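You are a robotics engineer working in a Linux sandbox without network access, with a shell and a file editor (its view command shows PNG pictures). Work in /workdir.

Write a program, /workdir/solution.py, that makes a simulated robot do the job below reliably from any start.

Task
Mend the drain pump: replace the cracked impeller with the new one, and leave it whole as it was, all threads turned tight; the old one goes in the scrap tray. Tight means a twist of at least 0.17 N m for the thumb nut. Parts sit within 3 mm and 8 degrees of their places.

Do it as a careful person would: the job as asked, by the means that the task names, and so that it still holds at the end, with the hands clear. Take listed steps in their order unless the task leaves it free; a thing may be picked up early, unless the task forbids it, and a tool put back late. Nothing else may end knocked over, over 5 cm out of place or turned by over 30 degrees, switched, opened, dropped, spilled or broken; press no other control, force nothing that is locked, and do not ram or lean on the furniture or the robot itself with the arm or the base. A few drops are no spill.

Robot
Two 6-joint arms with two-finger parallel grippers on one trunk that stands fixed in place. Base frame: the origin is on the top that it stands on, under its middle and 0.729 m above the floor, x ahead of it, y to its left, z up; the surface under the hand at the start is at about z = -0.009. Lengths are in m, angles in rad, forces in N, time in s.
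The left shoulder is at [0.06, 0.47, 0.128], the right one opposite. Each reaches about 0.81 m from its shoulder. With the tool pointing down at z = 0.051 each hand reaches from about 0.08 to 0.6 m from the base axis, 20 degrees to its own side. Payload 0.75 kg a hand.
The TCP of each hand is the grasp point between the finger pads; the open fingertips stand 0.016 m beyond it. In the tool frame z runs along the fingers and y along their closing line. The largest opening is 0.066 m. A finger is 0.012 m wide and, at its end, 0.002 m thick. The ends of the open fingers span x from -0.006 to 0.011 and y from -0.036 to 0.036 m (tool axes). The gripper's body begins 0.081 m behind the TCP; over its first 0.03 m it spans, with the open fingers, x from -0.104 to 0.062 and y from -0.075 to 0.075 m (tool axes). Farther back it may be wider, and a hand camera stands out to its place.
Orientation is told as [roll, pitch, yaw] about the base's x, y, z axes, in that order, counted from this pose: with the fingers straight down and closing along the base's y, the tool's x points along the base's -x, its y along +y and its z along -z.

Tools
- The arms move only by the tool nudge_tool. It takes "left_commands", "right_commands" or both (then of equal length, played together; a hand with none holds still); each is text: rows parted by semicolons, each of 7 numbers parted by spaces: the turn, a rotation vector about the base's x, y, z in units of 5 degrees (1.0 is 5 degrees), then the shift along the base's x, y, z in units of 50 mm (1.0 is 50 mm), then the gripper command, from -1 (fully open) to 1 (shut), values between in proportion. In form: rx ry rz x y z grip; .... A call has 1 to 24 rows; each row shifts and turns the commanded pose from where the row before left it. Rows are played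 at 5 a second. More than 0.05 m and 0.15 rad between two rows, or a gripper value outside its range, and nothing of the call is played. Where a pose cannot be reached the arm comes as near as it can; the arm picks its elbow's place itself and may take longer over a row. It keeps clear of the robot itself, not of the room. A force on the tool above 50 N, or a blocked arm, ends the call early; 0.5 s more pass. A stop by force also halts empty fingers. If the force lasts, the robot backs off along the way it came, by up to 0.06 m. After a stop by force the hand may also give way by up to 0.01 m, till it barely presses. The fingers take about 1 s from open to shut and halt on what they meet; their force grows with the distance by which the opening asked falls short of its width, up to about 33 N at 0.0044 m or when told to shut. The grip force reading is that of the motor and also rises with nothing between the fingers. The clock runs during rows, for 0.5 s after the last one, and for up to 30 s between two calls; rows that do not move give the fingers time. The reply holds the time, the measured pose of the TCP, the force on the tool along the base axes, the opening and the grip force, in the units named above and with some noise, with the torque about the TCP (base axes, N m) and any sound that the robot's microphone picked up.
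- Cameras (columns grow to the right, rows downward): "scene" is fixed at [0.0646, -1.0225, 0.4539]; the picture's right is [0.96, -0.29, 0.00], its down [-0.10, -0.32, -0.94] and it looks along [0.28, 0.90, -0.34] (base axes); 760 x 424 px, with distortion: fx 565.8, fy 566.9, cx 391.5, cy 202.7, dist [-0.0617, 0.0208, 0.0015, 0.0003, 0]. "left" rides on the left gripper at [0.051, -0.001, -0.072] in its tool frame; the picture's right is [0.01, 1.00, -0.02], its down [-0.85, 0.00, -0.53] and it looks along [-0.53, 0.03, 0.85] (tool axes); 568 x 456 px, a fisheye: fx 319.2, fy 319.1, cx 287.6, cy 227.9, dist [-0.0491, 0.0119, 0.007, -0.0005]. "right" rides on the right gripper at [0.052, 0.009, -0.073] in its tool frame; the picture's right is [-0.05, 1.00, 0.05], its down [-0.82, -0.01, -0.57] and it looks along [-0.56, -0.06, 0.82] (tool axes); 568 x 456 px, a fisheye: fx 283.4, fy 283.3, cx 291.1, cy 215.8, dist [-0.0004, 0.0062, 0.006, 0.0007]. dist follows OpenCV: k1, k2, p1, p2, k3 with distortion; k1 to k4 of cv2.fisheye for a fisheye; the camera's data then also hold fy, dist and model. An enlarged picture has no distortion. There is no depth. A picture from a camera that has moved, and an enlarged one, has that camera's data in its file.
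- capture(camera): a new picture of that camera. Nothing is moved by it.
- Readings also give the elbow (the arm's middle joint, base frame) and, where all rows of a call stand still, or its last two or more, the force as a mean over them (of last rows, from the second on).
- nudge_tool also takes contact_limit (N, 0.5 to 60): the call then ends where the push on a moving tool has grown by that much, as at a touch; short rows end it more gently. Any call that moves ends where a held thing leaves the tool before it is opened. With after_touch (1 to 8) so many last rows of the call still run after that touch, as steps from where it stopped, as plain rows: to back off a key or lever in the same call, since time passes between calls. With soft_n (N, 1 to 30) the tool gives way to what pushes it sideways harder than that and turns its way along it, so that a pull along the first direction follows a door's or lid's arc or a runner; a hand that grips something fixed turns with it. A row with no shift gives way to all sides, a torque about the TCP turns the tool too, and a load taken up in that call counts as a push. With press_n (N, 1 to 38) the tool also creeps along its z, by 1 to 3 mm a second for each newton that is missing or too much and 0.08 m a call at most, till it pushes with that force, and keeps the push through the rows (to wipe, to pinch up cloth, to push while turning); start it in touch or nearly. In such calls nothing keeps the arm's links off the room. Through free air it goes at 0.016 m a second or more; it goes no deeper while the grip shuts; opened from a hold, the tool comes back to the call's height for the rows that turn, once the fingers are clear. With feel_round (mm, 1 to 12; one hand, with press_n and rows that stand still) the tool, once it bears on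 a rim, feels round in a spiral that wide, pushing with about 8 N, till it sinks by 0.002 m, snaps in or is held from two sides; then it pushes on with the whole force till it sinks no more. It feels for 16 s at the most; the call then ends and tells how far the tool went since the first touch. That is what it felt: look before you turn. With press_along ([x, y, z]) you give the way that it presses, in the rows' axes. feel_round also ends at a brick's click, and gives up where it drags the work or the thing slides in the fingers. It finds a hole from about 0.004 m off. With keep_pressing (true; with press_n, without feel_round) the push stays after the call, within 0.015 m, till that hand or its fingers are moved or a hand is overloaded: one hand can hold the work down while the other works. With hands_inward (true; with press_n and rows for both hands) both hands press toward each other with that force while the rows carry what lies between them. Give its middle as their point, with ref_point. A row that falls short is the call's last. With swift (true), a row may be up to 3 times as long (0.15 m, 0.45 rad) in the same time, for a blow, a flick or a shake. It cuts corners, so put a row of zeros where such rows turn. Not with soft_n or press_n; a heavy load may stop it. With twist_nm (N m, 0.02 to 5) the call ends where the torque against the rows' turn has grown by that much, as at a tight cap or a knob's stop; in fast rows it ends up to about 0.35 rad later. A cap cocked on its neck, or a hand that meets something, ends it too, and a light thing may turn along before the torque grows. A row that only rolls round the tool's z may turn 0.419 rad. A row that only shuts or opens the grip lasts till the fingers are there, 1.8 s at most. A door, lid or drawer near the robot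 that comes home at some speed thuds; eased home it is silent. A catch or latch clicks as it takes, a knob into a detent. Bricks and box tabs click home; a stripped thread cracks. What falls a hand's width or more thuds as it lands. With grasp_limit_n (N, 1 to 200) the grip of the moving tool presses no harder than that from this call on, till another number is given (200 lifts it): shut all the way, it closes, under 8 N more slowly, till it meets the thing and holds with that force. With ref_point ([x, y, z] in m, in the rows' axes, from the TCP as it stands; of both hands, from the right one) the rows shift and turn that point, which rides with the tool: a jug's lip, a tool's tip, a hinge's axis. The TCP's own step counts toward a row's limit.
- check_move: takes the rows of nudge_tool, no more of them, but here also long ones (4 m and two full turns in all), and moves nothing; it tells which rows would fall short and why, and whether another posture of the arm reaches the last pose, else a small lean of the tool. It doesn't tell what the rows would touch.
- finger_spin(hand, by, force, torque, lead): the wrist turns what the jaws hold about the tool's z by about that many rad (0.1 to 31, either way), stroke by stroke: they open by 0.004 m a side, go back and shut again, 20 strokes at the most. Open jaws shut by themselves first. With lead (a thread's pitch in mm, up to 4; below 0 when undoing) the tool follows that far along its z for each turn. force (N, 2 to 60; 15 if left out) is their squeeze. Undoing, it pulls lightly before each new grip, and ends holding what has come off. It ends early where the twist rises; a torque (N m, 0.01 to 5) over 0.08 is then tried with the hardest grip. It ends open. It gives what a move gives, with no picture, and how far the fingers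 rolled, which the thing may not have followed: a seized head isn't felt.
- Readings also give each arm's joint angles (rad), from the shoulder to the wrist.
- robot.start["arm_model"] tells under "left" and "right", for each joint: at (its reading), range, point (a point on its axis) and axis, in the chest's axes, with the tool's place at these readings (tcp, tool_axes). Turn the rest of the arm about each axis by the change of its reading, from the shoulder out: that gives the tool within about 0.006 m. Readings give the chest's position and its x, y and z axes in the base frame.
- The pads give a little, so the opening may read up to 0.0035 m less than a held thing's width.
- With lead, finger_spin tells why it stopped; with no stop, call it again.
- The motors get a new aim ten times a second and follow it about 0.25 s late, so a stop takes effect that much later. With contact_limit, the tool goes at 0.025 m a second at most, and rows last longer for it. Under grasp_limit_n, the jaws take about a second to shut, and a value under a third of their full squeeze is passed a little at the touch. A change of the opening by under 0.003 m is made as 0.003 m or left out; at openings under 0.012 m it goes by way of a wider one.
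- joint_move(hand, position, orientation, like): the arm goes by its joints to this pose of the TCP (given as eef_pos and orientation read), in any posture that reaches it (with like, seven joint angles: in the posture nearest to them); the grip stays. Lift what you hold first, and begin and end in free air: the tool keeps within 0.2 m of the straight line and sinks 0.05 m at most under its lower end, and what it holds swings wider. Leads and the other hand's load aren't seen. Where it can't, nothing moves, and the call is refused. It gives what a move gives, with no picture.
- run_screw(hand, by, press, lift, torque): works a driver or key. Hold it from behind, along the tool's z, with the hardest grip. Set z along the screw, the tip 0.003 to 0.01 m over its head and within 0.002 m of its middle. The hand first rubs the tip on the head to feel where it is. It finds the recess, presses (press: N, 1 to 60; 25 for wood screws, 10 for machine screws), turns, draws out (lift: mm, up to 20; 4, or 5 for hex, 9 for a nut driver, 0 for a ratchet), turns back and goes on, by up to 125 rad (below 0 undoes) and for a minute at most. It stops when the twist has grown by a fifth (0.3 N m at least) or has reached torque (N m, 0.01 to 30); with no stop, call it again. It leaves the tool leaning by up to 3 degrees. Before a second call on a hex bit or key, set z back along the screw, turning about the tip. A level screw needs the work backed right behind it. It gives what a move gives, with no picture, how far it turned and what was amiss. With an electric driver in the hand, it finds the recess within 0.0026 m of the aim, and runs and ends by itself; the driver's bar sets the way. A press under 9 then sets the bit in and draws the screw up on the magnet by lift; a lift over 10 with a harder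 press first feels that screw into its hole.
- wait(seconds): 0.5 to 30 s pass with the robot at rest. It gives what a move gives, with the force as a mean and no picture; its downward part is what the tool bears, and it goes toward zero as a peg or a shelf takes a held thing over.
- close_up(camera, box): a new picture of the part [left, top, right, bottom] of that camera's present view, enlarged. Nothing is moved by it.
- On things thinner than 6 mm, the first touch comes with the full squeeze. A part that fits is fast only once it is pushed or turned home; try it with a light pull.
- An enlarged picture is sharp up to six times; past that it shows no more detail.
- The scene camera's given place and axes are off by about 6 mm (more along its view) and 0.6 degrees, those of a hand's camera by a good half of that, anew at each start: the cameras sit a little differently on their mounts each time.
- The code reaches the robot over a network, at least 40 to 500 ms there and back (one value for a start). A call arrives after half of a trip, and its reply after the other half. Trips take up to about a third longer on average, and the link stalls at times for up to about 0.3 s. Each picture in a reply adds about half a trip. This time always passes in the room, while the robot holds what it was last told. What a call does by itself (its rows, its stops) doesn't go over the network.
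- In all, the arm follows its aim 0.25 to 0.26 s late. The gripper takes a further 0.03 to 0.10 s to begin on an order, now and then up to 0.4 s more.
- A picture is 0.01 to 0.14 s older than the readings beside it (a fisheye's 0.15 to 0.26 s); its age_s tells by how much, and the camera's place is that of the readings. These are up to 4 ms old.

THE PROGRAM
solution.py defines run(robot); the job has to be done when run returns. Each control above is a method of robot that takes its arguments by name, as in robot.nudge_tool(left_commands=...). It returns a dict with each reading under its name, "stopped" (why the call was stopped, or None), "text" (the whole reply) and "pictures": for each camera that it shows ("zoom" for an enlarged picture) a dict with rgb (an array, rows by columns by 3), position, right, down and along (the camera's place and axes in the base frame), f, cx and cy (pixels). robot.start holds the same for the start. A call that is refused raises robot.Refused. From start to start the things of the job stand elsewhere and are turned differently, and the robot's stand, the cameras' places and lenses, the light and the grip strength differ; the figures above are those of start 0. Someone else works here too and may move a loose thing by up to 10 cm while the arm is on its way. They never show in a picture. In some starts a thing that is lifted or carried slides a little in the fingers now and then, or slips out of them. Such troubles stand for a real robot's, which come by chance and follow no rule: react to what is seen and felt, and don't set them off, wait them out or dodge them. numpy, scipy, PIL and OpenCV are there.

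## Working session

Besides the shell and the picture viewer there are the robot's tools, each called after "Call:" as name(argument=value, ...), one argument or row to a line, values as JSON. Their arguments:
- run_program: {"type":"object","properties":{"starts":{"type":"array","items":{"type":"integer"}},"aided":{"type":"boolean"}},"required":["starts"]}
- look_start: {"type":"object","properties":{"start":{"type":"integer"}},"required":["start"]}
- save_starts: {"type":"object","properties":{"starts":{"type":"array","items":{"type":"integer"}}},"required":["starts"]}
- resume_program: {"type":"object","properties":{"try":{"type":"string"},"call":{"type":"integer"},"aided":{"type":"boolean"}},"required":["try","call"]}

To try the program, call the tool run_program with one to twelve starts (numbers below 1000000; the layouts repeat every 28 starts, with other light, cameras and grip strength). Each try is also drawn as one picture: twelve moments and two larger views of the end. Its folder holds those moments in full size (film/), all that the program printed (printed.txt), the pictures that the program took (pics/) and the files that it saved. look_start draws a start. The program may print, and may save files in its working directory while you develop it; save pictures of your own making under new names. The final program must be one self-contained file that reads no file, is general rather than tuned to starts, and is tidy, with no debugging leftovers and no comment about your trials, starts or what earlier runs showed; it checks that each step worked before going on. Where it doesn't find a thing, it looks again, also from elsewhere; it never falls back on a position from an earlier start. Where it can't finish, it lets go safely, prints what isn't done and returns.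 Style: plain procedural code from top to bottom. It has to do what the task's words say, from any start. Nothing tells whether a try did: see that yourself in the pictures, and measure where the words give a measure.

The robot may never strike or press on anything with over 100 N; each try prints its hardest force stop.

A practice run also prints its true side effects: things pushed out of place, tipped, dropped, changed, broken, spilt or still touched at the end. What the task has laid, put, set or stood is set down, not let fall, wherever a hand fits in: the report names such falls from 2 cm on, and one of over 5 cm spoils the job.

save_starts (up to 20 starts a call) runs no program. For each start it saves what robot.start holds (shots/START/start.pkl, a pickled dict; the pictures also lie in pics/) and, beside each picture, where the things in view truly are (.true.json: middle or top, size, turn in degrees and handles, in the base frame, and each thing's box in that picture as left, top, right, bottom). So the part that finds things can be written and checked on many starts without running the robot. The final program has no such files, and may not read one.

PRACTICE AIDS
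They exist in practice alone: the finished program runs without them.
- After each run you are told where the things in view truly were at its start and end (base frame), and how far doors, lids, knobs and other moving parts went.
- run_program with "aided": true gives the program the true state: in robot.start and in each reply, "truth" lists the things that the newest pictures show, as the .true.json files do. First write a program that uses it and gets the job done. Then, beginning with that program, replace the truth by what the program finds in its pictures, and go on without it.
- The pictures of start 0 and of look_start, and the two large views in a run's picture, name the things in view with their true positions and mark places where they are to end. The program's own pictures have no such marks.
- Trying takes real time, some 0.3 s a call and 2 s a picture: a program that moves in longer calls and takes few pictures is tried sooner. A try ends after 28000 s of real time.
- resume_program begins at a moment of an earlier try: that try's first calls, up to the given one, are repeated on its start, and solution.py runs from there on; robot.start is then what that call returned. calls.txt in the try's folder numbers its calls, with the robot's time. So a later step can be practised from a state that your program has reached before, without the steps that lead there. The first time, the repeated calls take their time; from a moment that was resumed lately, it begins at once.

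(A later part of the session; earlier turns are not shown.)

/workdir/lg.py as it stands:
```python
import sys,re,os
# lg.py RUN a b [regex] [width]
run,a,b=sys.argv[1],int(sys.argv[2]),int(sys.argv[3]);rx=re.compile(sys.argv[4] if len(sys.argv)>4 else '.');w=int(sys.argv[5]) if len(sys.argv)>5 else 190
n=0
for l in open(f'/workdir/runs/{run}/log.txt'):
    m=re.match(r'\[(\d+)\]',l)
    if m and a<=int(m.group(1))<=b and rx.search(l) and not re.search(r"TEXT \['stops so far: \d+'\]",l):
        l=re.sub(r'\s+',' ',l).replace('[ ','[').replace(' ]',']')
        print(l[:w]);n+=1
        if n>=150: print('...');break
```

```bash
cd /workdir && python3 lg.py $(ls runs | tail -1) 0 999 . 165
```

```text
[316] * eased right tip [0.4 3. 86.7] lean [3. 19.] F [0.4 2.3 -6.1] M [0.21 -0.05 -0.04] gap 0.0139 lead [-1. -5. 1. 3. -1. -4.] 
[317] * push -10 right tip [0.2 3.1 86.7] lean [3.1 19.] F [0. 0.5 -9.4] M [-0.05 0.08 0.1] gap 0.0139 lead [-2. -24. -25. 9. -3. -6.] 
[317] * holder left tip [19.4 35.5 71.6] lean [-26.6 -34.3] F [1.7 -2.8 23.9] M [-0.19 0.26 -0.04] gap 0.0 lead [1. 53. 31. -42. -12. -7.] 
[318] * again right tip [0.2 3.1 86.7] lean [3.1 19.] F [1. 1. -8.7] M [-0.07 0.08 0.07] gap 0.0139 lead [-2. -24. -25. 9. -3. -6.] 
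[319] * eased right tip [0.4 3. 86.7] lean [3.1 18.9] F [2.2 4.6 -1.4] M [-0.04 0.06 -0.01] gap 0.0139 lead [-0. -6. 2. 2. -3. -1.] 
[320] * push -16 right tip [0.2 3.1 87.1] lean [3.1 19.] F [0. -0.2 -17.2] M [0.09 0. 0.01] gap 0.0139 lead [-0. -36. -33. 8. -10. -0.] 
[320] * holder left tip [19.5 35.5 71.6] lean [-26.6 -34.3] F [1.3 -1.9 24.2] M [-0.22 0.25 -0.06] gap 0.0 lead [1. 53. 31. -42. -12. -8.] 
[321] * again right tip [0.2 3.1 87.1] lean [3.1 19.] F [-1. -0.4 -17.2] M [0.02 0.01 0.01] gap 0.0139 lead [-0. -36. -33. 8. -10. -0.] 
[322] * eased right tip [0.5 3. 87.2] lean [3.2 19.] F [3.3 3.9 -2.2] M [-0.06 0.04 -0.04] gap 0.0139 lead [0. -4. -1. 1. 1. -2.] 
[323] * push -22 right tip [0.7 3.6 88.2] lean [3.1 19.] F [-3.8 -7.2 -18.5] M [0.01 0.09 -0.03] gap 0.0139 lead [-0. -49. -39. 11. -18. 3.] 
[323] * holder left tip [19.6 35.4 71.6] lean [-26.5 -34.3] F [2. -2. 23.] M [-0.21 0.21 -0.05] gap 0.0 lead [1. 53. 31. -43. -11. -7.] 
[324] * again right tip [0.7 3.6 88.3] lean [3.1 19.] F [-3.2 -6.9 -18.9] M [-0.03 0.07 0.03] gap 0.0139 lead [-0. -49. -39. 12. -19. 3.] 
[325] * eased right tip [0.9 3.4 88.5] lean [3.1 18.9] F [2.5 3.8 -3.7] M [-0.01 0.07 0.] gap 0.0139 lead [-0. -4. 1. 2. -1. 0.] 
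[326] * push -28 right tip [0.9 4.3 90.1] lean [3.1 19.] F [-3.5 -5.7 -21.3] M [-0.13 0.06 -0.02] gap 0.0139 lead [0. -60. -50. 12. -21. 1.] 
[326] * holder left tip [19.8 35.2 72.] lean [-26.5 -34.4] F [2.6 -2. 24.6] M [-0.19 0.22 -0.07] gap 0.0 lead [1. 54. 31. -42. -10. -5.] 
[327] * again right tip [1. 4.4 90.3] lean [3.1 19.] F [-3.3 -5.8 -22.2] M [-0.15 0.05 -0.08] gap 0.0139 lead [0. -60. -49. 12. -22. 0.] 
[328] * eased right tip [1.4 3.2 90.5] lean [3. 18.9] F [2.6 3.1 -6.1] M [-0.03 0.06 0.02] gap 0.0139 lead [2. -4. 0. 2. -4. -0.] 
[329] * push -34 right tip [3. 6.7 95.8] lean [3.1 19.4] F [-1.7 -5.2 -22.6] M [-0.14 0.06 -0.04] gap 0.0138 lead [0. -72. -48. 13. -28. -0.] 
[329] * holder left tip [19.9 35. 72.8] lean [-26.4 -34.4] F [0.8 -0.1 25.1] M [-0.2 0.11 0.02] gap 0.0 lead [1. 55. 32. -42. -10. -6.] 
[330] * again right tip [3.3 6.8 96.] lean [3.1 19.4] F [-2.4 -4.5 -22.5] M [-0.11 0.05 -0.07] gap 0.0138 lead [0. -72. -47. 13. -29. -0.] 
[331] * eased right tip [3.7 2.4 93.8] lean [3.1 18.8] F [0.9 -1. -8.2] M [-0.1 -0.01 -0.04] gap 0.0138 lead [4. -3. -7. 8. -5. -2.] 
```

```bash
cd /workdir && wc -l src/*.py && cat src/a_geom.py src/b_parts.py src/d_motion.py
```

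```text
  192 src/a_geom.py
   58 src/b_parts.py
  141 src/c_vision.py
  318 src/d_motion.py
  138 src/e_look.py
  265 src/f_find.py
  172 src/g_handle.py
  103 src/h_nuts.py
  133 src/y_job.py
   42 src/z_dev.py
 1562 total
import cv2
import numpy as np
from numpy.lib.stride_tricks import sliding_window_view
from scipy.linalg import block_diag
from scipy.spatial import ConvexHull

MM = 0.001
DEG = np.pi / 180
UP = np.array([0.0, 0.0, 1.0])
FINGERS_DOWN = np.diag([-1.0, 1.0, -1.0])


# ---------------------------------------------------------------- poses

def rot(vector):
    return cv2.Rodrigues(np.asarray(vector, float))[0]


def rotvec(R):
    v = np.array([R[2, 1] - R[1, 2], R[0, 2] - R[2, 0], R[1, 0] - R[0, 1]]) / 2
    sine, cosine = np.linalg.norm(v), (np.trace(R) - 1) / 2
    if cosine < -0.9:
        return cv2.Rodrigues(np.ascontiguousarray(R))[0].ravel()
    return v * (np.arctan2(sine, cosine) / sine if sine > 1e-12 else 1.0)


def pose(position=(0, 0, 0), R=None):
    T = np.eye(4)
    T[:3, 3] = position
    if R is not None:
        T[:3, :3] = R
    return T


def level(position, yaw):
    return pose(position, rot(UP * yaw))


def inv(T):
    return pose(-T[:3, :3].T @ T[:3, 3], T[:3, :3].T)


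def apply(T, points):
    return np.asarray(points, float) @ T[:3, :3].T + T[:3, 3]


def shifted(T, by):
    return pose(T[:3, 3] + by, T[:3, :3])


def plus(T, step):
    """T after a shift step[:3] and a turn step[3:] about its own origin."""
    return pose(T[:3, 3] + step[:3], rot(step[3:]) @ T[:3, :3])


def minus(A, B):
    """The step that takes B to A."""
    return np.r_[A[:3, 3] - B[:3, 3], rotvec(A[:3, :3] @ B[:3, :3].T)]


def unit(v):
    return v / np.maximum(np.linalg.norm(v, axis=-1, keepdims=True), 1e-12)


def size(v):
    return float(np.linalg.norm(v))


def wrap(angle, period=2 * np.pi):
    return (angle + period / 2) % period - period / 2


def yaw_of(T):
    return float(np.arctan2(-T[0, 1], T[1, 1]))


def tilt_of(T):
    return float(np.arccos(np.clip(T[2, 2], -1, 1)))


def swing(a, b):
    """The smallest rotation that takes direction a to direction b."""
    axis = np.cross(a, b)
    return rot(unit(axis) * np.arctan2(size(axis), np.dot(a, b)))


# ---------------------------------------------------------------- shapes (given in mm)

def path(points, spacing=1.5):
    """Evenly spaced rows of [point, direction] along a polyline."""
    points = np.asarray(points, float)
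    steps = np.diff(points, axis=0)
    ends = np.r_[0, np.cumsum(np.linalg.norm(steps, axis=1))]
    count = max(2, int(round(ends[-1] / spacing)))
    at = (np.arange(count) + 0.5) * ends[-1] / count
    k = np.searchsorted(ends, at) - 1
    along = unit(steps[k])
    return np.c_[points[k] + along * (at - ends[k])[:, None], along]


def ring(radius, z, y=0.0, count=None):
    count = count or int(np.clip(4 * radius, 28, 120))
    a = np.arange(count) * 2 * np.pi / count
    return np.c_[radius * np.cos(a), y + radius * np.sin(a), np.full(count, z), -np.sin(a), np.cos(a), 0 * a]


def piece(edges=(), corners=None, sides=()):
    """Sharp edges, the corners of a convex body that hides what is behind it, and round sides."""
    return {"edges": list(edges), "bodies": [] if corners is None else [np.asarray(corners, float)],
            "sides": list(sides)}


def cylinder(radius, z0, z1, y=0.0, hole=0.0, top_radius=None, foot=True, top=True):
    upper = top_radius or radius
    edges = [ring(upper, z1, y)] * top + [ring(radius, z0, y)] * foot + [ring(hole, z1, y)] * bool(hole)
    corners = np.r_[ring(radius, z0, y, 24), ring(upper, z1, y, 24)][:, :3]
    return piece(edges, corners, [np.array([0, y, z0, radius, 0, y, z1, upper])])


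def prism(outline, z0, z1, spacing=2.0, foot=True):
    outline = np.asarray(outline, float)
    low, high = (np.c_[outline, np.full(len(outline), z)] for z in (z0, z1))
    edges = [path(np.r_[face, face[:1]], spacing) for face in [high] + [low] * foot]
    if len(outline) == 4:
        edges += [path([a, b], spacing) for a, b in zip(low, high)]
    return piece(edges, np.r_[low, high])


def block(x0, x1, y0, y1, z0, z1, spacing=2.0, foot=True):
    return prism([(x0, y0), (x1, y0), (x1, y1), (x0, y1)], z0, z1, spacing, foot)


def wall(line, thickness, z0, z1):
    """The pieces of a thin upright wall along a curved line."""
    out = unit(np.cross(np.gradient(line, axis=0), UP)) * thickness / 2
    tops, feet = ([line + side * out + UP * z for side in (-1, 1)] for z in (z1, z0))
    edges = [path(np.r_[top, foot[-1:]], 1.8) for top, foot in zip(tops, feet)] + [path(foot, 3.5) for foot in feet]
    return [piece(edges)] + [piece(corners=np.vstack([e[k:k + 3:2] for e in tops + feet])) for k in range(0, len(line) - 2, 2)]


def round_outline(circles):
    """The outline of a band stretched round circles (x, y, radius)."""
    points = np.vstack([ring(r, 0, y, 72)[:, :2] + (x, 0) for x, y, r in circles])
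    return points[ConvexHull(points).vertices]


def placed(pieces, T):
    R = T[:3, :3]
    return [{"edges": [np.c_[apply(T, e[:, :3]), e[:, 3:] @ R.T] for e in p["edges"]],
             "bodies": [apply(T, b) for b in p["bodies"]],
             "sides": [np.r_[apply(T, s[:3]), s[3], apply(T, s[4:7]), s[7]] for s in p["sides"]]} for p in pieces]


def shape(pieces, scale=1.0):
    """Pieces joined into one model, in metres."""
    k = scale * MM
    bodies = [b * k for p in pieces for b in p["bodies"]]
    faces = [np.unique(ConvexHull(b).equations.round(7), axis=0) for b in bodies]
    edges = [e for p in pieces for e in p["edges"]] + [np.zeros((0, 6))]
    return {"edges": np.vstack(edges) * [k, k, k, 1, 1, 1], "sides": [s * k for p in pieces for s in p["sides"]],
            "faces": np.vstack(faces + [np.zeros((0, 4))]), "first": np.cumsum([0] + [len(f) for f in faces])[:-1]}


def hidden(model, points, eye, margin=-0.15 * MM):
    """Which points the model's bodies hide from the eye (all in the model's frame)."""
    if not len(model["faces"]) or not len(points):
        return np.zeros(len(points), bool)
    normals, offsets = model["faces"][:, :3], model["faces"][:, 3] - margin
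    at_point = (points @ normals.T + offsets).astype(np.float32)
    change = (normals @ eye + offsets).astype(np.float32) - at_point
    change[change == 0] = 1e-12
    crossing = -at_point / change
    enter = np.maximum.reduceat(np.where(change < 0, crossing, 0), model["first"], axis=1)
    leave = np.minimum.reduceat(np.where(change > 0, crossing, 1), model["first"], axis=1)
    return (np.maximum(enter, 0) < np.minimum(leave, 1)).any(axis=1)


def outlines(model, eye):
    """The model's sharp edges and the outlines of its round sides, as seen from the eye."""
    rows = [model["edges"]]
    for side in model["sides"]:
        a, b = side[:3], side[4:7]
        axis = unit(b - a)
        height = (eye - a) @ axis
        out = eye - a - height * axis
        cosine = (side[3] + (side[7] - side[3]) * height / size(b - a)) / max(size(out), 1e-9)
        if abs(cosine) < 0.9:
            for sign in (-1, 1):
                way = cosine * unit(out) + sign * np.sqrt(1 - cosine ** 2) * np.cross(axis, unit(out))
                rows.append(path([a + way * side[3], b + way * side[7]], 2 * MM))
    return np.vstack(rows)


# ---------------------------------------------------------------- the pump's parts, each with its foot at z = 0

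STUD_Y, STUD_TOP = 52.0, 125.9
COVER = [block(-23.9, 23.9, -64, 64, 0, 7.7), cylinder(12.93, 7.7, 24.7, top=False),
         cylinder(14.16, 24.7, 31.85, hole=10.87, top_radius=12.5), piece([ring(4, 7.7, y) for y in (-STUD_Y, STUD_Y)])]
NUT = [cylinder(6.4, 0, 5.4, top=False), cylinder(12.2, 5.4, 15.8, hole=3.5)]
KNURL = ring(1, 0, count=72)[:, :3] * [[1 if mark == "^" else 0.96] for mark in
                                       "^^_^^^__^^__^__^^^__^^_^^^_^^^_^^^_^^^__^^__^^_^^__^^__^^___^___^___^^__"]
KNURLED_NUT = [piece([path(np.r_[KNURL, KNURL[:1]] * radius + UP * z, 0.5)
                      for radius, z in ((12.5, 5.35), (12.5, 15.5), (12.1, 16), (3.66, 16))], cylinder(12, 5.5, 15.9)["bodies"][0])]
OUTLET = [cylinder(9.52, 36, 62.9, top=False, foot=False), cylinder(10.67, 62.9, 70, hole=7.35, top_radius=9)]
HOUSING = ([cylinder(36.4, 0, 21.45), cylinder(21.67, 21.45, 37.85, hole=13.74)]
           + [block(-11, 11, side * 35, side * 63.9, 0, 7.6) for side in (-1, 1)]
           + [cylinder(8.9, 7.6, 37.65, side * STUD_Y, hole=4) for side in (-1, 1)]
           + placed(OUTLET, pose((0, 0, 11.25), rot((0, -np.pi / 2, 0)))))
VANE = wall([rot(UP * (0.527 + 0.61 * t))[:, 0] * (7.6 + 18.2 * t) for t in np.linspace(0, 1, 9)], 1.6, 2.2, 12.5)
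IMPELLER = ([cylinder(26, 0, 2.2), cylinder(8, 2.2, 21.2, hole=3.4, foot=False)]
            + [p for k in range(6) for p in placed(VANE, level((0, 0, 0), k * np.pi / 3))])
FLANGE = round_outline([(0, 0, 43.9)] + [(x, y, 7.65) for x in (-9.15, 9.15) for y in (-59.05, 59.05)])
STUDS = {side: [cylinder(2.87, 68, 124.4, side * STUD_Y, top=False),
                cylinder(2.87, 124.4, STUD_TOP, side * STUD_Y, top_radius=2, foot=False)] for side in (-1, 1)}
MOTOR = ([block(-49.5, 59.4, -74.45, 74.45, 0, 6.6, 3, foot=False), block(-30.5, 30.5, -30.1, 30.1, 6.6, 33.4, 4),
          piece(corners=block(28, 57, -30, 30, 6, 36)["bodies"][0]), cylinder(23.5, 33.4, 60.3, top=False, foot=False),
          prism(FLANGE, 60.3, 68), piece([ring(30.9, 70.7, count=90), ring(28.05, 70.55, count=90)])]
         + STUDS[-1] + STUDS[1])
TRAY = [prism(round_outline([(x, y, 19.5) for x in (-30.5, 30.5) for y in (-45.5, 45.5)]), 0, 22, foot=False)]

# seat: its place on the motor; pin: how far the shaft or stud reaches up from there; width: across the fingers;
# tips: the fingertips' height on it; turns: its symmetry
PARTS = {
    "old impeller": {"pieces": IMPELLER, "seat": (0, 0, 70.4), "pin": 19, "width": 16, "tips": 14.5, "top": 21.5, "turns": 6},
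    "new impeller": {"pieces": IMPELLER, "seat": (0, 0, 70.4), "pin": 19, "width": 16, "tips": 14.5, "top": 21.5, "turns": 6},
    "housing": {"pieces": HOUSING, "seat": (0, 0, 68), "pin": 58, "width": 43.3, "tips": 25, "top": 38, "turns": 1},
    "cover": {"pieces": COVER, "seat": (0, 0, 105.8), "pin": 20.1, "width": 27, "tips": 15, "top": 32, "turns": 2},
    "left nut": {"pieces": NUT, "seat": (0, STUD_Y, 113.7), "pin": 12.2, "width": 24.6, "tips": 5, "top": 16, "turns": 0},
    "right nut": {"pieces": NUT, "seat": (0, -STUD_Y, 113.7), "pin": 12.2, "width": 24.6, "tips": 5, "top": 16, "turns": 0},
}

# The hand, in the tool's frame.
FINGERTIP = 15.8 * MM
PAD_MIDDLE = 3.0 * MM
NUT_AXIS = 2.0 * MM
WIDEST = 0.066
WRIST_END = 2.85


def finger_shape(gap):
    """Both fingers in the tool's frame, with the edges that the hand's camera sees in outline."""
    outline = np.array([(-14.3, 3.64, -20), (-1.35, 0, 15.8), (8.68, 0, 15.8), (8.68, 1.6, 15.8), (15.5, 18.15, -20)])
    wedge = np.r_[outline, [(-1.35, 1.6, 15.8), (-29, 7.7, -60), (23.3, 7.7, -60), (23.3, 37, -60), (-29, 37, -60)]]
    knuckle = np.array([(x, y, z) for x in (-30, 20) for y in (12, 42) for z in (-24, -60)])
    pieces = []
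    for side in (-1, 1):
        flip, out = (1, side, 1), (0, side * (gap / 2 / MM - 0.1), 0)
        pieces += [piece([path(outline * flip + out, 0.6)], wedge * flip + out), piece([], knuckle * flip + out)]
    return shape(pieces)


# ---------------------------------------------------------------- the arms

JOINTS = [0, 1, 3, 4, 5, 6]
USUAL_JOINTS = np.array([1.1, 0.3, 1.3, 0.0, 1.6, 0.8])
DEAD_BAND = np.array([0.005, 0.0115, 0.01, 0.0015, 0.001, 0.006])
JITTER = np.array([0.0012, 0.002, 0.003, 0.001, 0.001, 0.002])
STIFFNESS = np.array([75.0, 250.0, 190.0, 65.0, 90.0, 15.0])

# The calibration holds, for each arm, joint offsets, their drift with the angle and the camera's error on its
# mount; then the size of the pump's parts and the pump's place (x, y, z, yaw).
SLOTS = {"left": 0, "right": 18}
SCALE, PUMP = 36, slice(37, 41)
ARM_SPREAD = [0.02, 0.012, 0.015, 0.05, 0.035, 0.04] + [0.008] * 5 + [0.002] + [0.0003] * 3 + [0.002] * 3


def forward(arm, q):
    """The tool's pose at these joint angles, and its Jacobian."""
    model = arm["model"]
    T, axes, points = arm["chest"], [], []
    for angle, j in zip(q, JOINTS):
        axis, point = unit(np.array(model["axis"][j])), np.array(model["point"][j])
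        axes.append(T[:3, :3] @ axis)
        points.append(apply(T, point))
        R = rot(axis * (angle - model["at"][j]))
        T = T @ pose(point - R @ point, R)
    T = T @ pose(model["tcp"], squared(np.transpose(model["tool_axes"])))
    return T, np.c_[np.cross(axes, T[:3, 3] - points), axes].T


def squared(R):
    u, _, vt = np.linalg.svd(R)
    return u @ vt


def within_range(arm, q):
    low, high = np.array(arm["model"]["range"])[JOINTS].T
    return np.clip(q, low + [0.02, 0.02, 0.3, 0.02, 0.02, 0.02], high - 0.02)


def joints_for(arm, T, q):
    """The joint angles near q that bring the tool to T, or as near to it as the arm reaches."""
    weights = np.array([1, 1, 1, 0.2, 0.2, 0.2])
    for _ in range(40):
        now, J = forward(arm, q)
        miss, J = minus(T, now) * weights, J * weights[:, None]
        for _ in range(3):
            step = np.linalg.solve(J.T @ J + 1e-6 * np.eye(6), J.T @ miss)
            J = J * (np.abs(within_range(arm, q + np.sign(step)) - within_range(arm, q)) > 1e-9)
        q, before = within_range(arm, q + step / max(1.0, np.abs(step).max() / 0.3)), q
        if size(q - before) < 1e-6:
            break
    return q


def joint_error(x, arm, q):
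    own = x[SLOTS[arm["name"]]:]
    return own[:6] + own[6:12] * (q - USUAL_JOINTS)


def tool_pose(job, arm, x=None):
    """Where the tool truly is."""
    x = job["x"] if x is None else x
    return forward(arm, arm["q"] + joint_error(x, arm, arm["q"]))[0]


def camera_mount(job, arm, x=None):
    x = job["x"] if x is None else x
    return plus(np.eye(4), x[SLOTS[arm["name"]]:][12:18]) @ arm["camera"]


def camera_pose(job, arm, x=None):
    return tool_pose(job, arm, x) @ camera_mount(job, arm, x)


def hand(position, yaw, lean=(0, 0, 0)):
    """A tool pose with the fingers down."""
    return pose(position, rot(lean) @ rot(UP * yaw) @ FINGERS_DOWN)


def hand_angles(arm, T):
    """The yaw (within the wrist's range) and the lean of a tool pose."""
    lean = swing(UP, -T[:3, 2])
    facing = heading(arm, T[:3, 3])
    return facing + wrap(yaw_of(lean.T @ T[:3, :3]) - facing), rotvec(lean)


def heading(arm, point):
    """The yaw at which the wrist stands in the middle of its range over that point."""
    return float(np.arctan2(point[1] - arm["shoulder"][1], point[0] - arm["shoulder"][0]))


def distance(arm, point):
    return size(np.asarray(point)[:2] - arm["shoulder"][:2])


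def take_readings(job, reply):
    for name, arm in job["arms"].items():
        roll, pitch, yaw = reply[name + "_orientation"]
        arm["read"] = pose(reply[name + "_eef_pos"], rot((0, 0, yaw)) @ rot((0, pitch, 0)) @ rot((roll, 0, 0)) @ FINGERS_DOWN)
        rounded = np.array(reply[name + "_joint angles"])[JOINTS]
        T, J = forward(arm, rounded)
        arm["q"] = rounded + np.linalg.solve(J.T @ J + 0.02 ** 2 * np.eye(6), J.T @ minus(arm["read"], T))
        arm["gap"] = reply[name + "_finger_gap"]
        arm["force"] = np.array(reply[name + "_contact_force"])
        arm["torque"] = np.array(reply[name + "_ft_torque"])
    return reply


def sag(arm, q):
    """By how much each joint's aim has to lead it to bear the arm's weight."""
    forearm = np.sin(q[1] + q[2])
    return np.array([0, -0.013 * forearm - 0.019 * np.sin(q[1]), -0.012 * forearm, 0, 0.002, 0]) + arm["trim"]


def note_lead(arm):
    """Where each joint's aim stands in the band of its friction, from -1 to 1."""
    arm["lead"] = np.clip((arm["aim"] - arm["q"] - sag(arm, arm["q"])) / DEAD_BAND, -1, 1)


def play(job, arm, aims, grips=None, **limits):
    """Plays a row for each set of joint aims. A stop, or a part that slips away, interrupts the step."""
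    rows = []
    for q, grip in zip(aims, grips or [arm["grip"]] * len(aims)):
        T = forward(arm, q)[0]
        step = minus(T, forward(arm, arm["aim"])[0])
        only_roll = size(np.cross(step[3:], T[:3, 2])) < 0.008
        count = int(max(size(step[:3]) / 0.048, size(step[3:]) / (0.41 if only_roll else 0.145))) + 1
        numbers = np.r_[step[3:] / (5 * DEG * count), step[:3] / (0.05 * count), grip]
        rows += [" ".join(f"{n:.5f}" for n in numbers)] * count
        arm["aim"], arm["grip"] = q, grip
    for first in range(0, len(rows), 24):
        commands = {arm["name"] + "_commands": "; ".join(rows[first:first + 24])}
        reply = take_readings(job, job["robot"].nudge_tool(**commands, **limits))
        trace(job, arm, reply)  #D
        if reply["stopped"]:
            raise InterruptedError(reply["stopped"])
    if arm["holds"] and not gripping(job, arm):
        raise InterruptedError(f"the {arm['holds']} slipped out of the fingers")


def gripping(job, arm):
    return arm["gap"] > 0.3 * PARTS[arm["holds"]]["width"] * mm(job)


def aim_anew(job, arm):
    """Sets the arm's aim to where the arm stands, since a stop leaves it unknown."""
    take_readings(job, job["robot"].wait(seconds=1))
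    aim = within_range(arm, arm["q"] + sag(arm, arm["q"]))
    T = forward(arm, aim)[0]
    R = T[:3, :3] @ FINGERS_DOWN
    angles = np.array([np.arctan2(R[2, 1], R[2, 2]), -np.arcsin(R[2, 0]), np.arctan2(R[1, 0], R[0, 0])])
    take_readings(job, job["robot"].joint_move(hand=arm["name"], position=T[:3, 3].tolist(), orientation=angles.tolist(),
                                               like=np.insert(aim, 2, 0).tolist()))
    arm["aim"] = aim
    note_lead(arm)


def glide(job, arm, goals, pace=0.03):
    """Moves the tool through free air in straight lines between true poses, by about pace metres a row."""
    now, last, lead = tool_pose(job, arm), arm["q"], arm["lead"]
    q = last + joint_error(job["x"], arm, last)
    aims = []
    for goal in goals:
        (yaw0, lean0), (yaw1, lean1) = hand_angles(arm, now), hand_angles(arm, goal)
        shift = goal[:3, 3] - now[:3, 3]
        count = int(max(size(shift) / pace, np.hypot(yaw1 - yaw0, size(lean1 - lean0)) / 0.09)) + 2
        for share in (1 - np.cos(np.pi * np.arange(1, count + 1) / count)) / 2:
            q = joints_for(arm, hand(now[:3, 3] + share * shift, yaw0 + share * (yaw1 - yaw0), lean0 + share * (lean1 - lean0)), q)
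            station = q - joint_error(job["x"], arm, q - joint_error(job["x"], arm, q))
            lead, last = np.clip(lead + (station - last) / 0.003, -1, 1), station
            aims.append(within_range(arm, station + sag(arm, station) + 0.8 * DEAD_BAND * lead))
        now = goal
    play(job, arm, aims + aims[-1:])
    found = arm["aim"] - arm["q"] - sag(arm, arm["q"])
    log("    glide", arm["name"], "miss", (minus(tool_pose(job, arm), now)[:3] * 1000).round(1), "lead", lead.round(1), (found * 1000).round(0), "trim", (arm["trim"] * 1000).round(0))  #D
    arm["trim"] = arm["trim"] + 0.3 * np.clip(found - DEAD_BAND * lead, -0.012, 0.012)
    note_lead(arm)


def miss_of(job, arm, goal, tip):
    """The shift and turn that would take the point tip beyond the TCP to where goal has it."""
    return minus(goal @ pose(UP * tip), tool_pose(job, arm) @ pose(UP * tip))


def inch(job, arm, miss, tip, allowed):
    """Makes one short move of the point tip beyond the TCP, sparing the joints that stick as far as is allowed."""
    now, J = forward(arm, arm["q"] + joint_error(job["x"], arm, arm["q"]))
    J = np.r_[J[:3] + np.cross(J[3:].T, now[:3, 2] * tip).T, J[3:]] / allowed[:, None]
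    choices = []
    for pick in range(16):
        used = np.array([pick & 1, pick & 2, pick & 4, 1, 1, pick & 8]) > 0
        step = np.zeros(6)
        step[used] = np.linalg.lstsq(J[:, used], miss / allowed, rcond=None)[0]
        left = np.abs(miss / allowed - J @ step).max()
        choices.append((max(left - 0.7, 0) * 20 + left + 0.3 * np.sum((J * JITTER)[:, used] ** 2), step))
    step = min(choices, key=lambda c: c[0])[1]
    lead = np.where(np.abs(step) > 0.0004, np.sign(step), np.clip(arm["lead"], -0.6, 0.6))
    start, slack = arm["q"], 0.85 * DEAD_BAND * (lead - arm["lead"])
    count = int(size(miss[:3]) / (3 * MM)) + 1
    play(job, arm, [within_range(arm, arm["aim"] + slack + step * min(k / count, 1)) for k in range(1, count + 2)])
    slid = arm["q"] - start
    arm["lead"] = np.where(np.abs(slid) > 0.0025, np.sign(slid), np.clip(arm["lead"] + (step + slack - slid) / DEAD_BAND, -1, 1))


def settle(job, arm, goal, tip, across):
    """Brings the point tip beyond the TCP to within across of where goal has it."""
    allowed = np.array([across, across, 1.3 * MM, 0.9 * DEG, 0.9 * DEG, 8 * DEG])
    for _ in range(8):
        miss = miss_of(job, arm, goal, tip)
        log("    settle", (miss * 1000).round(1))  #D
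        if (np.abs(miss) < allowed).all():
            break
        inch(job, arm, miss, tip, allowed)


def slide(job, arm, shift):
    """Shifts the aim without turning it, which the arm follows most smoothly, and takes up the first joint's slack."""
    start, J = forward(arm, arm["aim"])
    swivel, before, lead = np.linalg.solve(J, np.r_[shift, 0, 0, 0])[0], arm["q"][0], arm["lead"][0]
    slack = 0.55 * DEAD_BAND[0] * (np.sign(swivel) - lead) * (abs(swivel) > 0.0007)
    count = int(size(shift) / (3 * MM)) + 1
    play(job, arm, [joints_for(arm, shifted(start, J[:3, 0] * slack + shift * min(k / count, 1)), arm["aim"])
                    for k in range(1, count + 2)])
    note_lead(arm)
    slid = arm["q"][0] - before
    arm["lead"][0] = np.sign(slid) if abs(slid) > 0.0012 else np.clip(lead + (swivel + slack) / DEAD_BAND[0], -1, 1)


def creep(job, arm, goal, tip=FINGERTIP, stride=8 * MM, force=5.0, leeway=0.0):
    """Goes straight up or down to goal in short strides, till force resists. Gives the way that is left."""
    miss = miss_of(job, arm, goal, tip)
    way, behind, drag = np.sign(miss[2]), 0.0, 3.0
    turning_round = way * arm["lead"][2] > -0.2
    while way * miss[2] > 0.8 * MM:
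        before = way * miss[2]
        asked = min(stride, max(0.6 * before, min(before, 2.5 * MM)))
        shift = np.r_[unit(miss[:2]) * np.clip(0.9 * (size(miss[:2]) - leeway), 0, 1.8 * MM), way * asked]
        if turning_round:
            inch(job, arm, np.r_[shift, 0, 0, 0], tip, np.array([0.5 * MM, 0.5 * MM, 0.8 * MM, DEG, DEG, DEG]))
        else:
            slide(job, arm, shift)
        miss, turning_round = miss_of(job, arm, goal, tip), False
        behind = max(behind + asked - before + way * miss[2], 0)
        resistance = -way * arm["force"][2]
        log("    creep", (miss * 1000).round(1), "behind %.1f" % (behind * 1000), "F", arm["force"])  #D
        if behind < 1.2 * MM:
            drag = np.clip(resistance, 2, 6)
        elif behind > 2 * MM and resistance > drag + force or behind > 16 * MM:
            break
    return way * miss[2]


def drive(job, arm, goal, tip, most):
    """Goes straight up or down to goal against a tight fit, with a force that grows to most. Gives the way that is left."""
    miss = miss_of(job, arm, goal, tip)
    way, newtons, bound = np.sign(miss[2]), 2.0, np.array([0.4 * MM, 0.4 * MM, 3 * MM, 0.008, 0.008, 0])
    while way * miss[2] > 0.8 * MM and newtons <= most:
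        before, J = way * miss[2], forward(arm, arm["q"] + joint_error(job["x"], arm, arm["q"]))[1]
        step = np.linalg.solve(J, np.clip(miss, -bound, bound))
        lead = step + DEAD_BAND * np.clip(step / 0.002, -0.85, 0.85) + way * newtons * J[2] / STIFFNESS
        play(job, arm, [within_range(arm, arm["q"] + sag(arm, arm["q"]) + lead)] * 2)
        note_lead(arm)
        miss = miss_of(job, arm, goal, tip)
        log("    drive", (miss * 1000).round(1), "newtons", newtons, "F", arm["force"], "M", arm["torque"])  #D
        newtons += 3.0 * (before - way * miss[2] < min(1.5 * MM, before / 2))
    return way * miss[2]


def grip_for(gap):
    return float(np.clip(1 - 2 * gap / WIDEST, -1, 1))


def set_fingers(job, arm, gap):
    if abs(grip_for(gap) - arm["grip"]) > 0.02:
        play(job, arm, [arm["aim"]] * 2, [grip_for(gap)] * 2)


def ease(job, arm, gap=None):
    """Stops pushing and lets the arm hang where it is; then opens the fingers to gap."""
    aim = arm["q"] + sag(arm, arm["q"]) + DEAD_BAND * (0, -0.4, 0, 0, 0, 0)
    arm["holds"] = arm["holds"] if gap is None else None
    play(job, arm, [aim] * 3, [arm["grip"]] * 2 + [arm["grip"] if gap is None else grip_for(gap)])
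    note_lead(arm)


def push(job, arm, newtons):
    """Bears straight down on what the hand touches."""
    torques = -newtons * forward(arm, arm["q"] + joint_error(job["x"], arm, arm["q"]))[1][2]
    lead = torques / STIFFNESS + DEAD_BAND * np.clip(torques / 0.5, -0.5, 0.5)
    play(job, arm, [within_range(arm, arm["q"] + sag(arm, arm["q"]) + lead)] * 3)
    note_lead(arm)
    state(job, arm, "push %g" % newtons)  #D


def wrist_angle(arm):
    return arm["side"] * arm["aim"][5]


def roll(job, arm, to, rise=0.0, **limits):
    """Rolls the wrist to the angle to (anticlockwise from above), round the axis of a nut between the pads.
    Gives the twist that resists, beyond the wrist's own friction."""
    first, turn = arm["aim"], to - wrist_angle(arm)
    start, J = forward(arm, first)
    count = int(abs(turn) / 0.4) + 1
    aims = []
    for share in np.arange(1, count + 1) / count:
        orbit = apply(start @ level((NUT_AXIS, 0, 0), -turn * share), (-NUT_AXIS, 0, 0)) - start[:3, 3]
        wrist = np.linalg.solve(J[:2, 3:5], orbit[:2])
        aims.append(first + np.r_[0, rise * share / J[2, 1], 0, wrist, arm["side"] * turn * share])
    play(job, arm, aims + aims[-1:], **limits)
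    note_lead(arm)
    state(job, arm, "roll %.2f" % (arm["side"] * arm["q"][5]))  #D
    twist = -np.sign(turn) * arm["torque"][2] - arm["rub"]
    if not arm["holds"] and abs(turn) > 0.15:
        arm["rub"] += 0.2 * np.clip(twist, -0.08, 0.08)
    return twist
```

```bash
cd /workdir && cat src/g_handle.py src/h_nuts.py
```

```text
# ---------------------------------------------------------------- handling parts

def shut_on(job, arm, name, T):
    """Shuts the fingers on the part that lies at T."""
    set_fingers(job, arm, 0)
    state(job, arm, "shut")  #D
    if abs(arm["gap"] + 1.5 * MM - PARTS[name]["width"] * mm(job)) > 3.5 * MM:
        ease(job, arm, open_round(job, name))
        raise InterruptedError(f"the fingers missed the {name}")
    arm["holds"], arm["hold"] = name, inv(tool_pose(job, arm)) @ T


def line_up(job, arm, goal, tip, height):
    """Brings the tool about height above goal, near enough for a descent to steer the rest."""
    for _ in range(3):
        miss = miss_of(job, arm, goal, tip)
        if size(miss[:2]) < 3 * MM and size(miss[3:5]) < 1.3 * DEG and abs(miss[5]) < 0.7 * DEG and -miss[2] > 0.6 * height:
            break
        glide(job, arm, [shifted(goal, UP * (height + 0.012)), shifted(goal, UP * height)])


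def reach_down(job, arm, name, grasp):
    """Lowers the open fingers round a part."""
    line_up(job, arm, grasp, FINGERTIP, 0.032)
    if creep(job, arm, grasp, stride=0.009) > 2.5 * MM:
        raise InterruptedError(f"the fingers met something above the {name}")
    settle(job, arm, grasp, FINGERTIP, 1 * MM)


def back_off(job, arm):
    glide(job, arm, [shifted(tool_pose(job, arm), UP * 0.035)], pace=0.012)


def holding_at(arm, T, yaw):
    """The tool's pose that has the held part at T, turned as near to yaw as the part's symmetry allows."""
    turns = PARTS[arm["holds"]]["turns"]
    turn = wrap(yaw - hand_angles(arm, T @ inv(arm["hold"]))[0])
    return T @ level((0, 0, 0), turn - wrap(turn, 2 * np.pi / turns) if turns else turn) @ inv(arm["hold"])


def pick_up(job, arm, name):
    for _ in range(5):
        T = job["lying"][name]
        yaw, lean, room = way_to_hold(job, arm, name, T)
        travel(job, arm, shifted(grasp_pose(job, name, T, yaw, lean), UP * 0.035))
        set_fingers(job, arm, open_round(job, name))
        if not locate(job, arm, name, T):
            hunt(job, arm, name, T)
        elif size(minus(job["lying"][name], T)[:3]) < 0.008 and T[:3, 2] @ job["lying"][name][:3, 2] > 0.998:
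            reach_down(job, arm, name, grasp_pose(job, name, job["lying"][name], yaw, lean))
            shut_on(job, arm, name, job["lying"][name])
            del job["lying"][name]
            glide(job, arm, [shifted(tool_pose(job, arm), UP * 0.02)], pace=0.008)
            see_hold(job, arm)
            return
    raise InterruptedError(f"the {name} does not lie still")


def set_down(job, arm, T, yaw):
    name = arm["holds"]
    travel(job, arm, holding_at(arm, shifted(T, UP * 0.035), yaw))
    see_hold(job, arm)
    goal, foot = holding_at(arm, T, yaw), arm["hold"][2, 3]
    line_up(job, arm, goal, foot, 0.03)
    if creep(job, arm, shifted(goal, UP * 2 * MM), foot, 0.01) < 1 * MM:
        creep(job, arm, shifted(goal, -UP * 0.02), foot, 2.5 * MM, 3, 2 * MM)
    job["lying"][name] = tool_pose(job, arm) @ arm["hold"]
    log("   set down", (minus(job["lying"][name], T)[:3] * 1000).round(1))  #D
    ease(job, arm, open_round(job, name))
    back_off(job, arm)
    if not locate(job, arm, name, job["lying"][name]):
        hunt(job, arm, name, job["lying"][name])


def hold_down(job, arm):
    """Bears on the motor's flange with the shut fingertips, the hand leaning away from the other one."""
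    pump, spot = pump_pose(job), np.array([19, 36, 68]) * mm(job)
    slant = pose(R=rot(UP * (1 + yaw_of(pump) / 2)) @ rot((0, 48 * DEG, 0)) @ FINGERS_DOWN) @ pose(-UP * FINGERTIP)
    set_fingers(job, arm, 0)
    for back, height in ((0.05, 0.02), (0, 0.018)):
        glide(job, arm, [shifted(slant, apply(pump, spot) + UP * height) @ pose(-UP * back)], pace=0.01 + back / 2)
        found = fit_pump(job, arm, 0.02, turn=6 * DEG)
        if not found:
            raise InterruptedError("the motor is not to be seen from the side")
        log("   side view", (minus(camera_pose(job, arm) @ found["pose"] @ pose(spot), pump @ pose(spot)) * 1000).round(1))  #D
        pump = camera_pose(job, arm) @ found["pose"]
    left = creep(job, arm, shifted(slant, apply(pump, spot) - UP * 8 * MM), stride=4 * MM, force=4)
    if not 2 * MM < left < 14 * MM:
        raise InterruptedError("the fingers missed the motor's flange")
    push(job, arm, 22)


def draw_off(job, arm):
    """Lifts the held part off its shaft or studs, or lowers it again if the pump comes along. Whether it came off."""
    name, start = arm["holds"], tool_pose(job, arm)
    ease(job, arm)
    clear = shifted(start, UP * (PARTS[name]["pin"] * mm(job) + 0.004 - (inv(seat(job, name)) @ start @ arm["hold"])[2, 3]))
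    if "impeller" in name:
        left = drive(job, arm, clear, FINGERTIP, 29)
    else:
        left = creep(job, arm, clear, stride=(3 if "nut" in name else 6) * MM, leeway=0.7 * MM)
    if left > 1 * MM and name in ("cover", "housing"):
        left = drive(job, arm, clear, FINGERTIP, 20)
    if left < 1 * MM and (arm["force"][2] > -7 or look_at_pump(job, arm, may_have_moved=False, without=[name])):
        job["fitted"].remove(name)
        see_hold(job, arm)
        return True
    log("   STAYS ON", name, left)  #D
    if tool_pose(job, arm)[2, 3] > start[2, 3] + 1 * MM:
        creep(job, arm, start, stride=3 * MM, force=2, leeway=1 * MM)
    return False


def reach_fitted(job, arm, name):
    """Lowers the open fingers round a part on the pump. Gives its pose, counted from its seat."""
    yaw, lean, _ = way_to_hold(job, arm, name, seat(job, name))
    set_fingers(job, arm, open_round(job, name))
    travel(job, arm, shifted(grasp_pose(job, name, seat(job, name), yaw, lean), UP * 0.035))
    see_pump(job, arm)
    seated = see_seated(job, arm, name)
    if seated is None:
        raise InterruptedError(f"the {name} is not to be seen on the pump")
    seated = level(seated[:3, 3], yaw_of(seated))
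    reach_down(job, arm, name, grasp_pose(job, name, seat(job, name) @ seated, yaw, lean))
    return seated


def take_off(job, arm, name):
    seated = reach_fitted(job, arm, name)
    if "nut" in name:
        off = unscrew(job, arm, name, seated[2, 3])
    else:
        shut_on(job, arm, name, seat(job, name) @ seated)
        if "impeller" in name:
            hold_down(job, job["arms"]["left"])
        off = draw_off(job, arm)
        take_turn(job, arm["name"])
    if not off:
        raise InterruptedError(f"the {name} does not come off")


def put_on(job, arm):
    """Lowers the held part over its shaft or studs, down to its seat or, a nut, to the thread."""
    name = arm["holds"]
    pin, wide = PARTS[name]["pin"] * mm(job), name in ("cover", "housing")
    yaw = yaw_of(pump_pose(job)) - arm["side"] * 80 * DEG
    aside = wide * rot(UP * heading(arm, pump_pose(job)[:3, 3])) @ (0.0, -0.05 * arm["side"], 0)
    for x, y in ((0, 0), (0, 0), (0.7, 0), (-0.7, 0), (0, 0.7), (0, -0.7)):
        travel(job, arm, holding_at(arm, shifted(seat(job, name), aside + UP * (pin + 0.03)), yaw))
        see_pump(job, arm)
        home = see_studs(job, arm, name) @ pose((x * MM, y * MM, 0))
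        if wide:
            glide(job, arm, [holding_at(arm, shifted(seat(job, name), UP * (pin + height)), yaw) for height in (0.03, 0.022)])
            look_at_pump(job, arm, may_have_moved=False)
        see_hold(job, arm)
        goal, foot = holding_at(arm, pump_pose(job) @ home, yaw), arm["hold"][2, 3]
        line_up(job, arm, shifted(goal, UP * pin), foot, 0.02)
        if creep(job, arm, shifted(goal, UP * (pin - 5 * MM)), foot, 4.5 * MM) < 2 * MM:
            break
        ease(job, arm)
        back_off(job, arm)
    else:
        raise InterruptedError(f"the {name} does not go on")
    if "nut" in name:
        creep(job, arm, goal, foot, 2 * MM, 3, 1 * MM)
    else:
        creep(job, arm, shifted(goal, UP * 2 * MM), foot, 6 * MM, leeway=1 * MM)
        drive(job, arm, shifted(goal, -UP * 6 * MM), foot, 29 if "impeller" in name else 14)
    log("   put on", name, (miss_of(job, arm, goal, foot) * 1000).round(1))  #D
    job["fitted"].append(name)
    ease(job, arm, open_round(job, name))

# ---------------------------------------------------------------- the thumb nuts

PITCH = 1.0 * MM
FLAT = 24 * DEG
# Twists in N m: up to SLACK a nut runs freely; TIGHT leaves a margin over the 0.17 that is asked for.
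SLACK, TIGHT = 0.09, 0.26


def regrip_nut(job, arm, name, height, way):
    """Rolls the open hand back against way, looks how the nut stands on its stud and takes it by two flats. Gives its height."""
    roll(job, arm, -way * (WRIST_END - 0.2))
    seated = see_seated(job, arm, name, height)
    if seated is None:
        see_pump(job, arm)
        seated = see_seated(job, arm, name, height)
    if seated is None:
        raise InterruptedError(f"the {name} is not to be seen on its stud")
    T = seat(job, name) @ level(seated[:3, 3], yaw_of(seated))
    turn = wrap(yaw_of(T) + FLAT - hand_angles(arm, tool_pose(job, arm))[0] - way * 0.1, np.pi / 4) + way * 0.1
    if abs(turn) > 0.05:
        roll(job, arm, wrist_angle(arm) + turn)
    settle(job, arm, grasp_pose(job, name, T, hand_angles(arm, tool_pose(job, arm))[0]), 0.012, 0.8 * MM)
    shut_on(job, arm, name, T)
    return seated[2, 3]


def turn_nut(job, arm, by, **limits):
    return roll(job, arm, wrist_angle(arm) + by, PITCH * by / (2 * np.pi), **limits)


def spin_nut(job, arm, way):
    """Turns the held nut to the end of the wrist's range, if it runs freely. Whether it did."""
    free = turn_nut(job, arm, way * 0.08) < SLACK or turn_nut(job, arm, way * 0.03) < SLACK
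    if free:
        turn_nut(job, arm, way * WRIST_END - wrist_angle(arm), twist_nm=0.16)
    return free


def keep_still(job, arm, newtons):
    """Bears harder on the held nut if the pump has turned along with it. Gives the force with which it bears."""
    facing = yaw_of(pump_pose(job))
    see_pump(job, arm)
    if abs(wrap(yaw_of(pump_pose(job)) - facing)) < 3.5 * DEG:
        return newtons
    if newtons > 20:
        raise RuntimeError(f"the pump turns along with the {arm['holds']}")
    push(job, arm, newtons + 8)
    return newtons + 8


def loosen(job, arm):
    """Turns the held nut back in small steps till it gives, bearing on it to keep the pump still."""
    newtons = 8
    push(job, arm, newtons)
    for _ in range(6):
        if max(turn_nut(job, arm, 0.08), turn_nut(job, arm, 0.08)) < SLACK + 0.02:
            break
        newtons = keep_still(job, arm, newtons)
    ease(job, arm)


def unscrew(job, arm, name, height):
    """Undoes the nut between the open fingers till a light pull lifts it off its stud. Whether it came off."""
    ease(job, arm)
    for stroke in range(14):
        height = regrip_nut(job, arm, name, height, 1)
        if stroke == 0 and height < 2 * PITCH or not spin_nut(job, arm, 1) and height < 2 * PITCH:
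            loosen(job, arm)
            spin_nut(job, arm, 1)
        if height > 3.6 * PITCH and draw_off(job, arm):
            return True
        ease(job, arm, open_round(job, name))
    return False


def tighten(job, arm):
    """Turns the held nut on in small steps, bearing on it to keep the pump still. Whether it came tight in this stroke."""
    newtons, step, twists = 8, 0.03, [0.0]
    see_pump(job, arm)
    push(job, arm, newtons)
    while wrist_angle(arm) - step > -WRIST_END - 0.1:
        twists.append(turn_nut(job, arm, -step))
        if twists[-1] > TIGHT + 0.08 or min(twists[-1], np.mean(twists[-2:])) > TIGHT:
            log("   TIGHT", np.round(twists[-12:], 2), "rub %.3f" % arm["rub"])  #D
            return True
        step = min(2 * step, 0.2 if twists[-1] < SLACK else 0.06)
        if twists[-1] > 0.14 and sum(twist > 0.14 for twist in twists) % 3 == 0:
            newtons = keep_still(job, arm, newtons)
    return False


def screw_down(job, arm, name, height):
    """Runs the nut between the open fingers down its thread and turns it tight."""
    for _ in range(14):
        height = regrip_nut(job, arm, name, height, -1)
        push(job, arm, 3)
        tight = not (height > 1.9 * PITCH and spin_nut(job, arm, -1)) and tighten(job, arm)
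        ease(job, arm, open_round(job, name))
        if tight:
            return
    raise InterruptedError(f"the {name} does not run down its thread")
```

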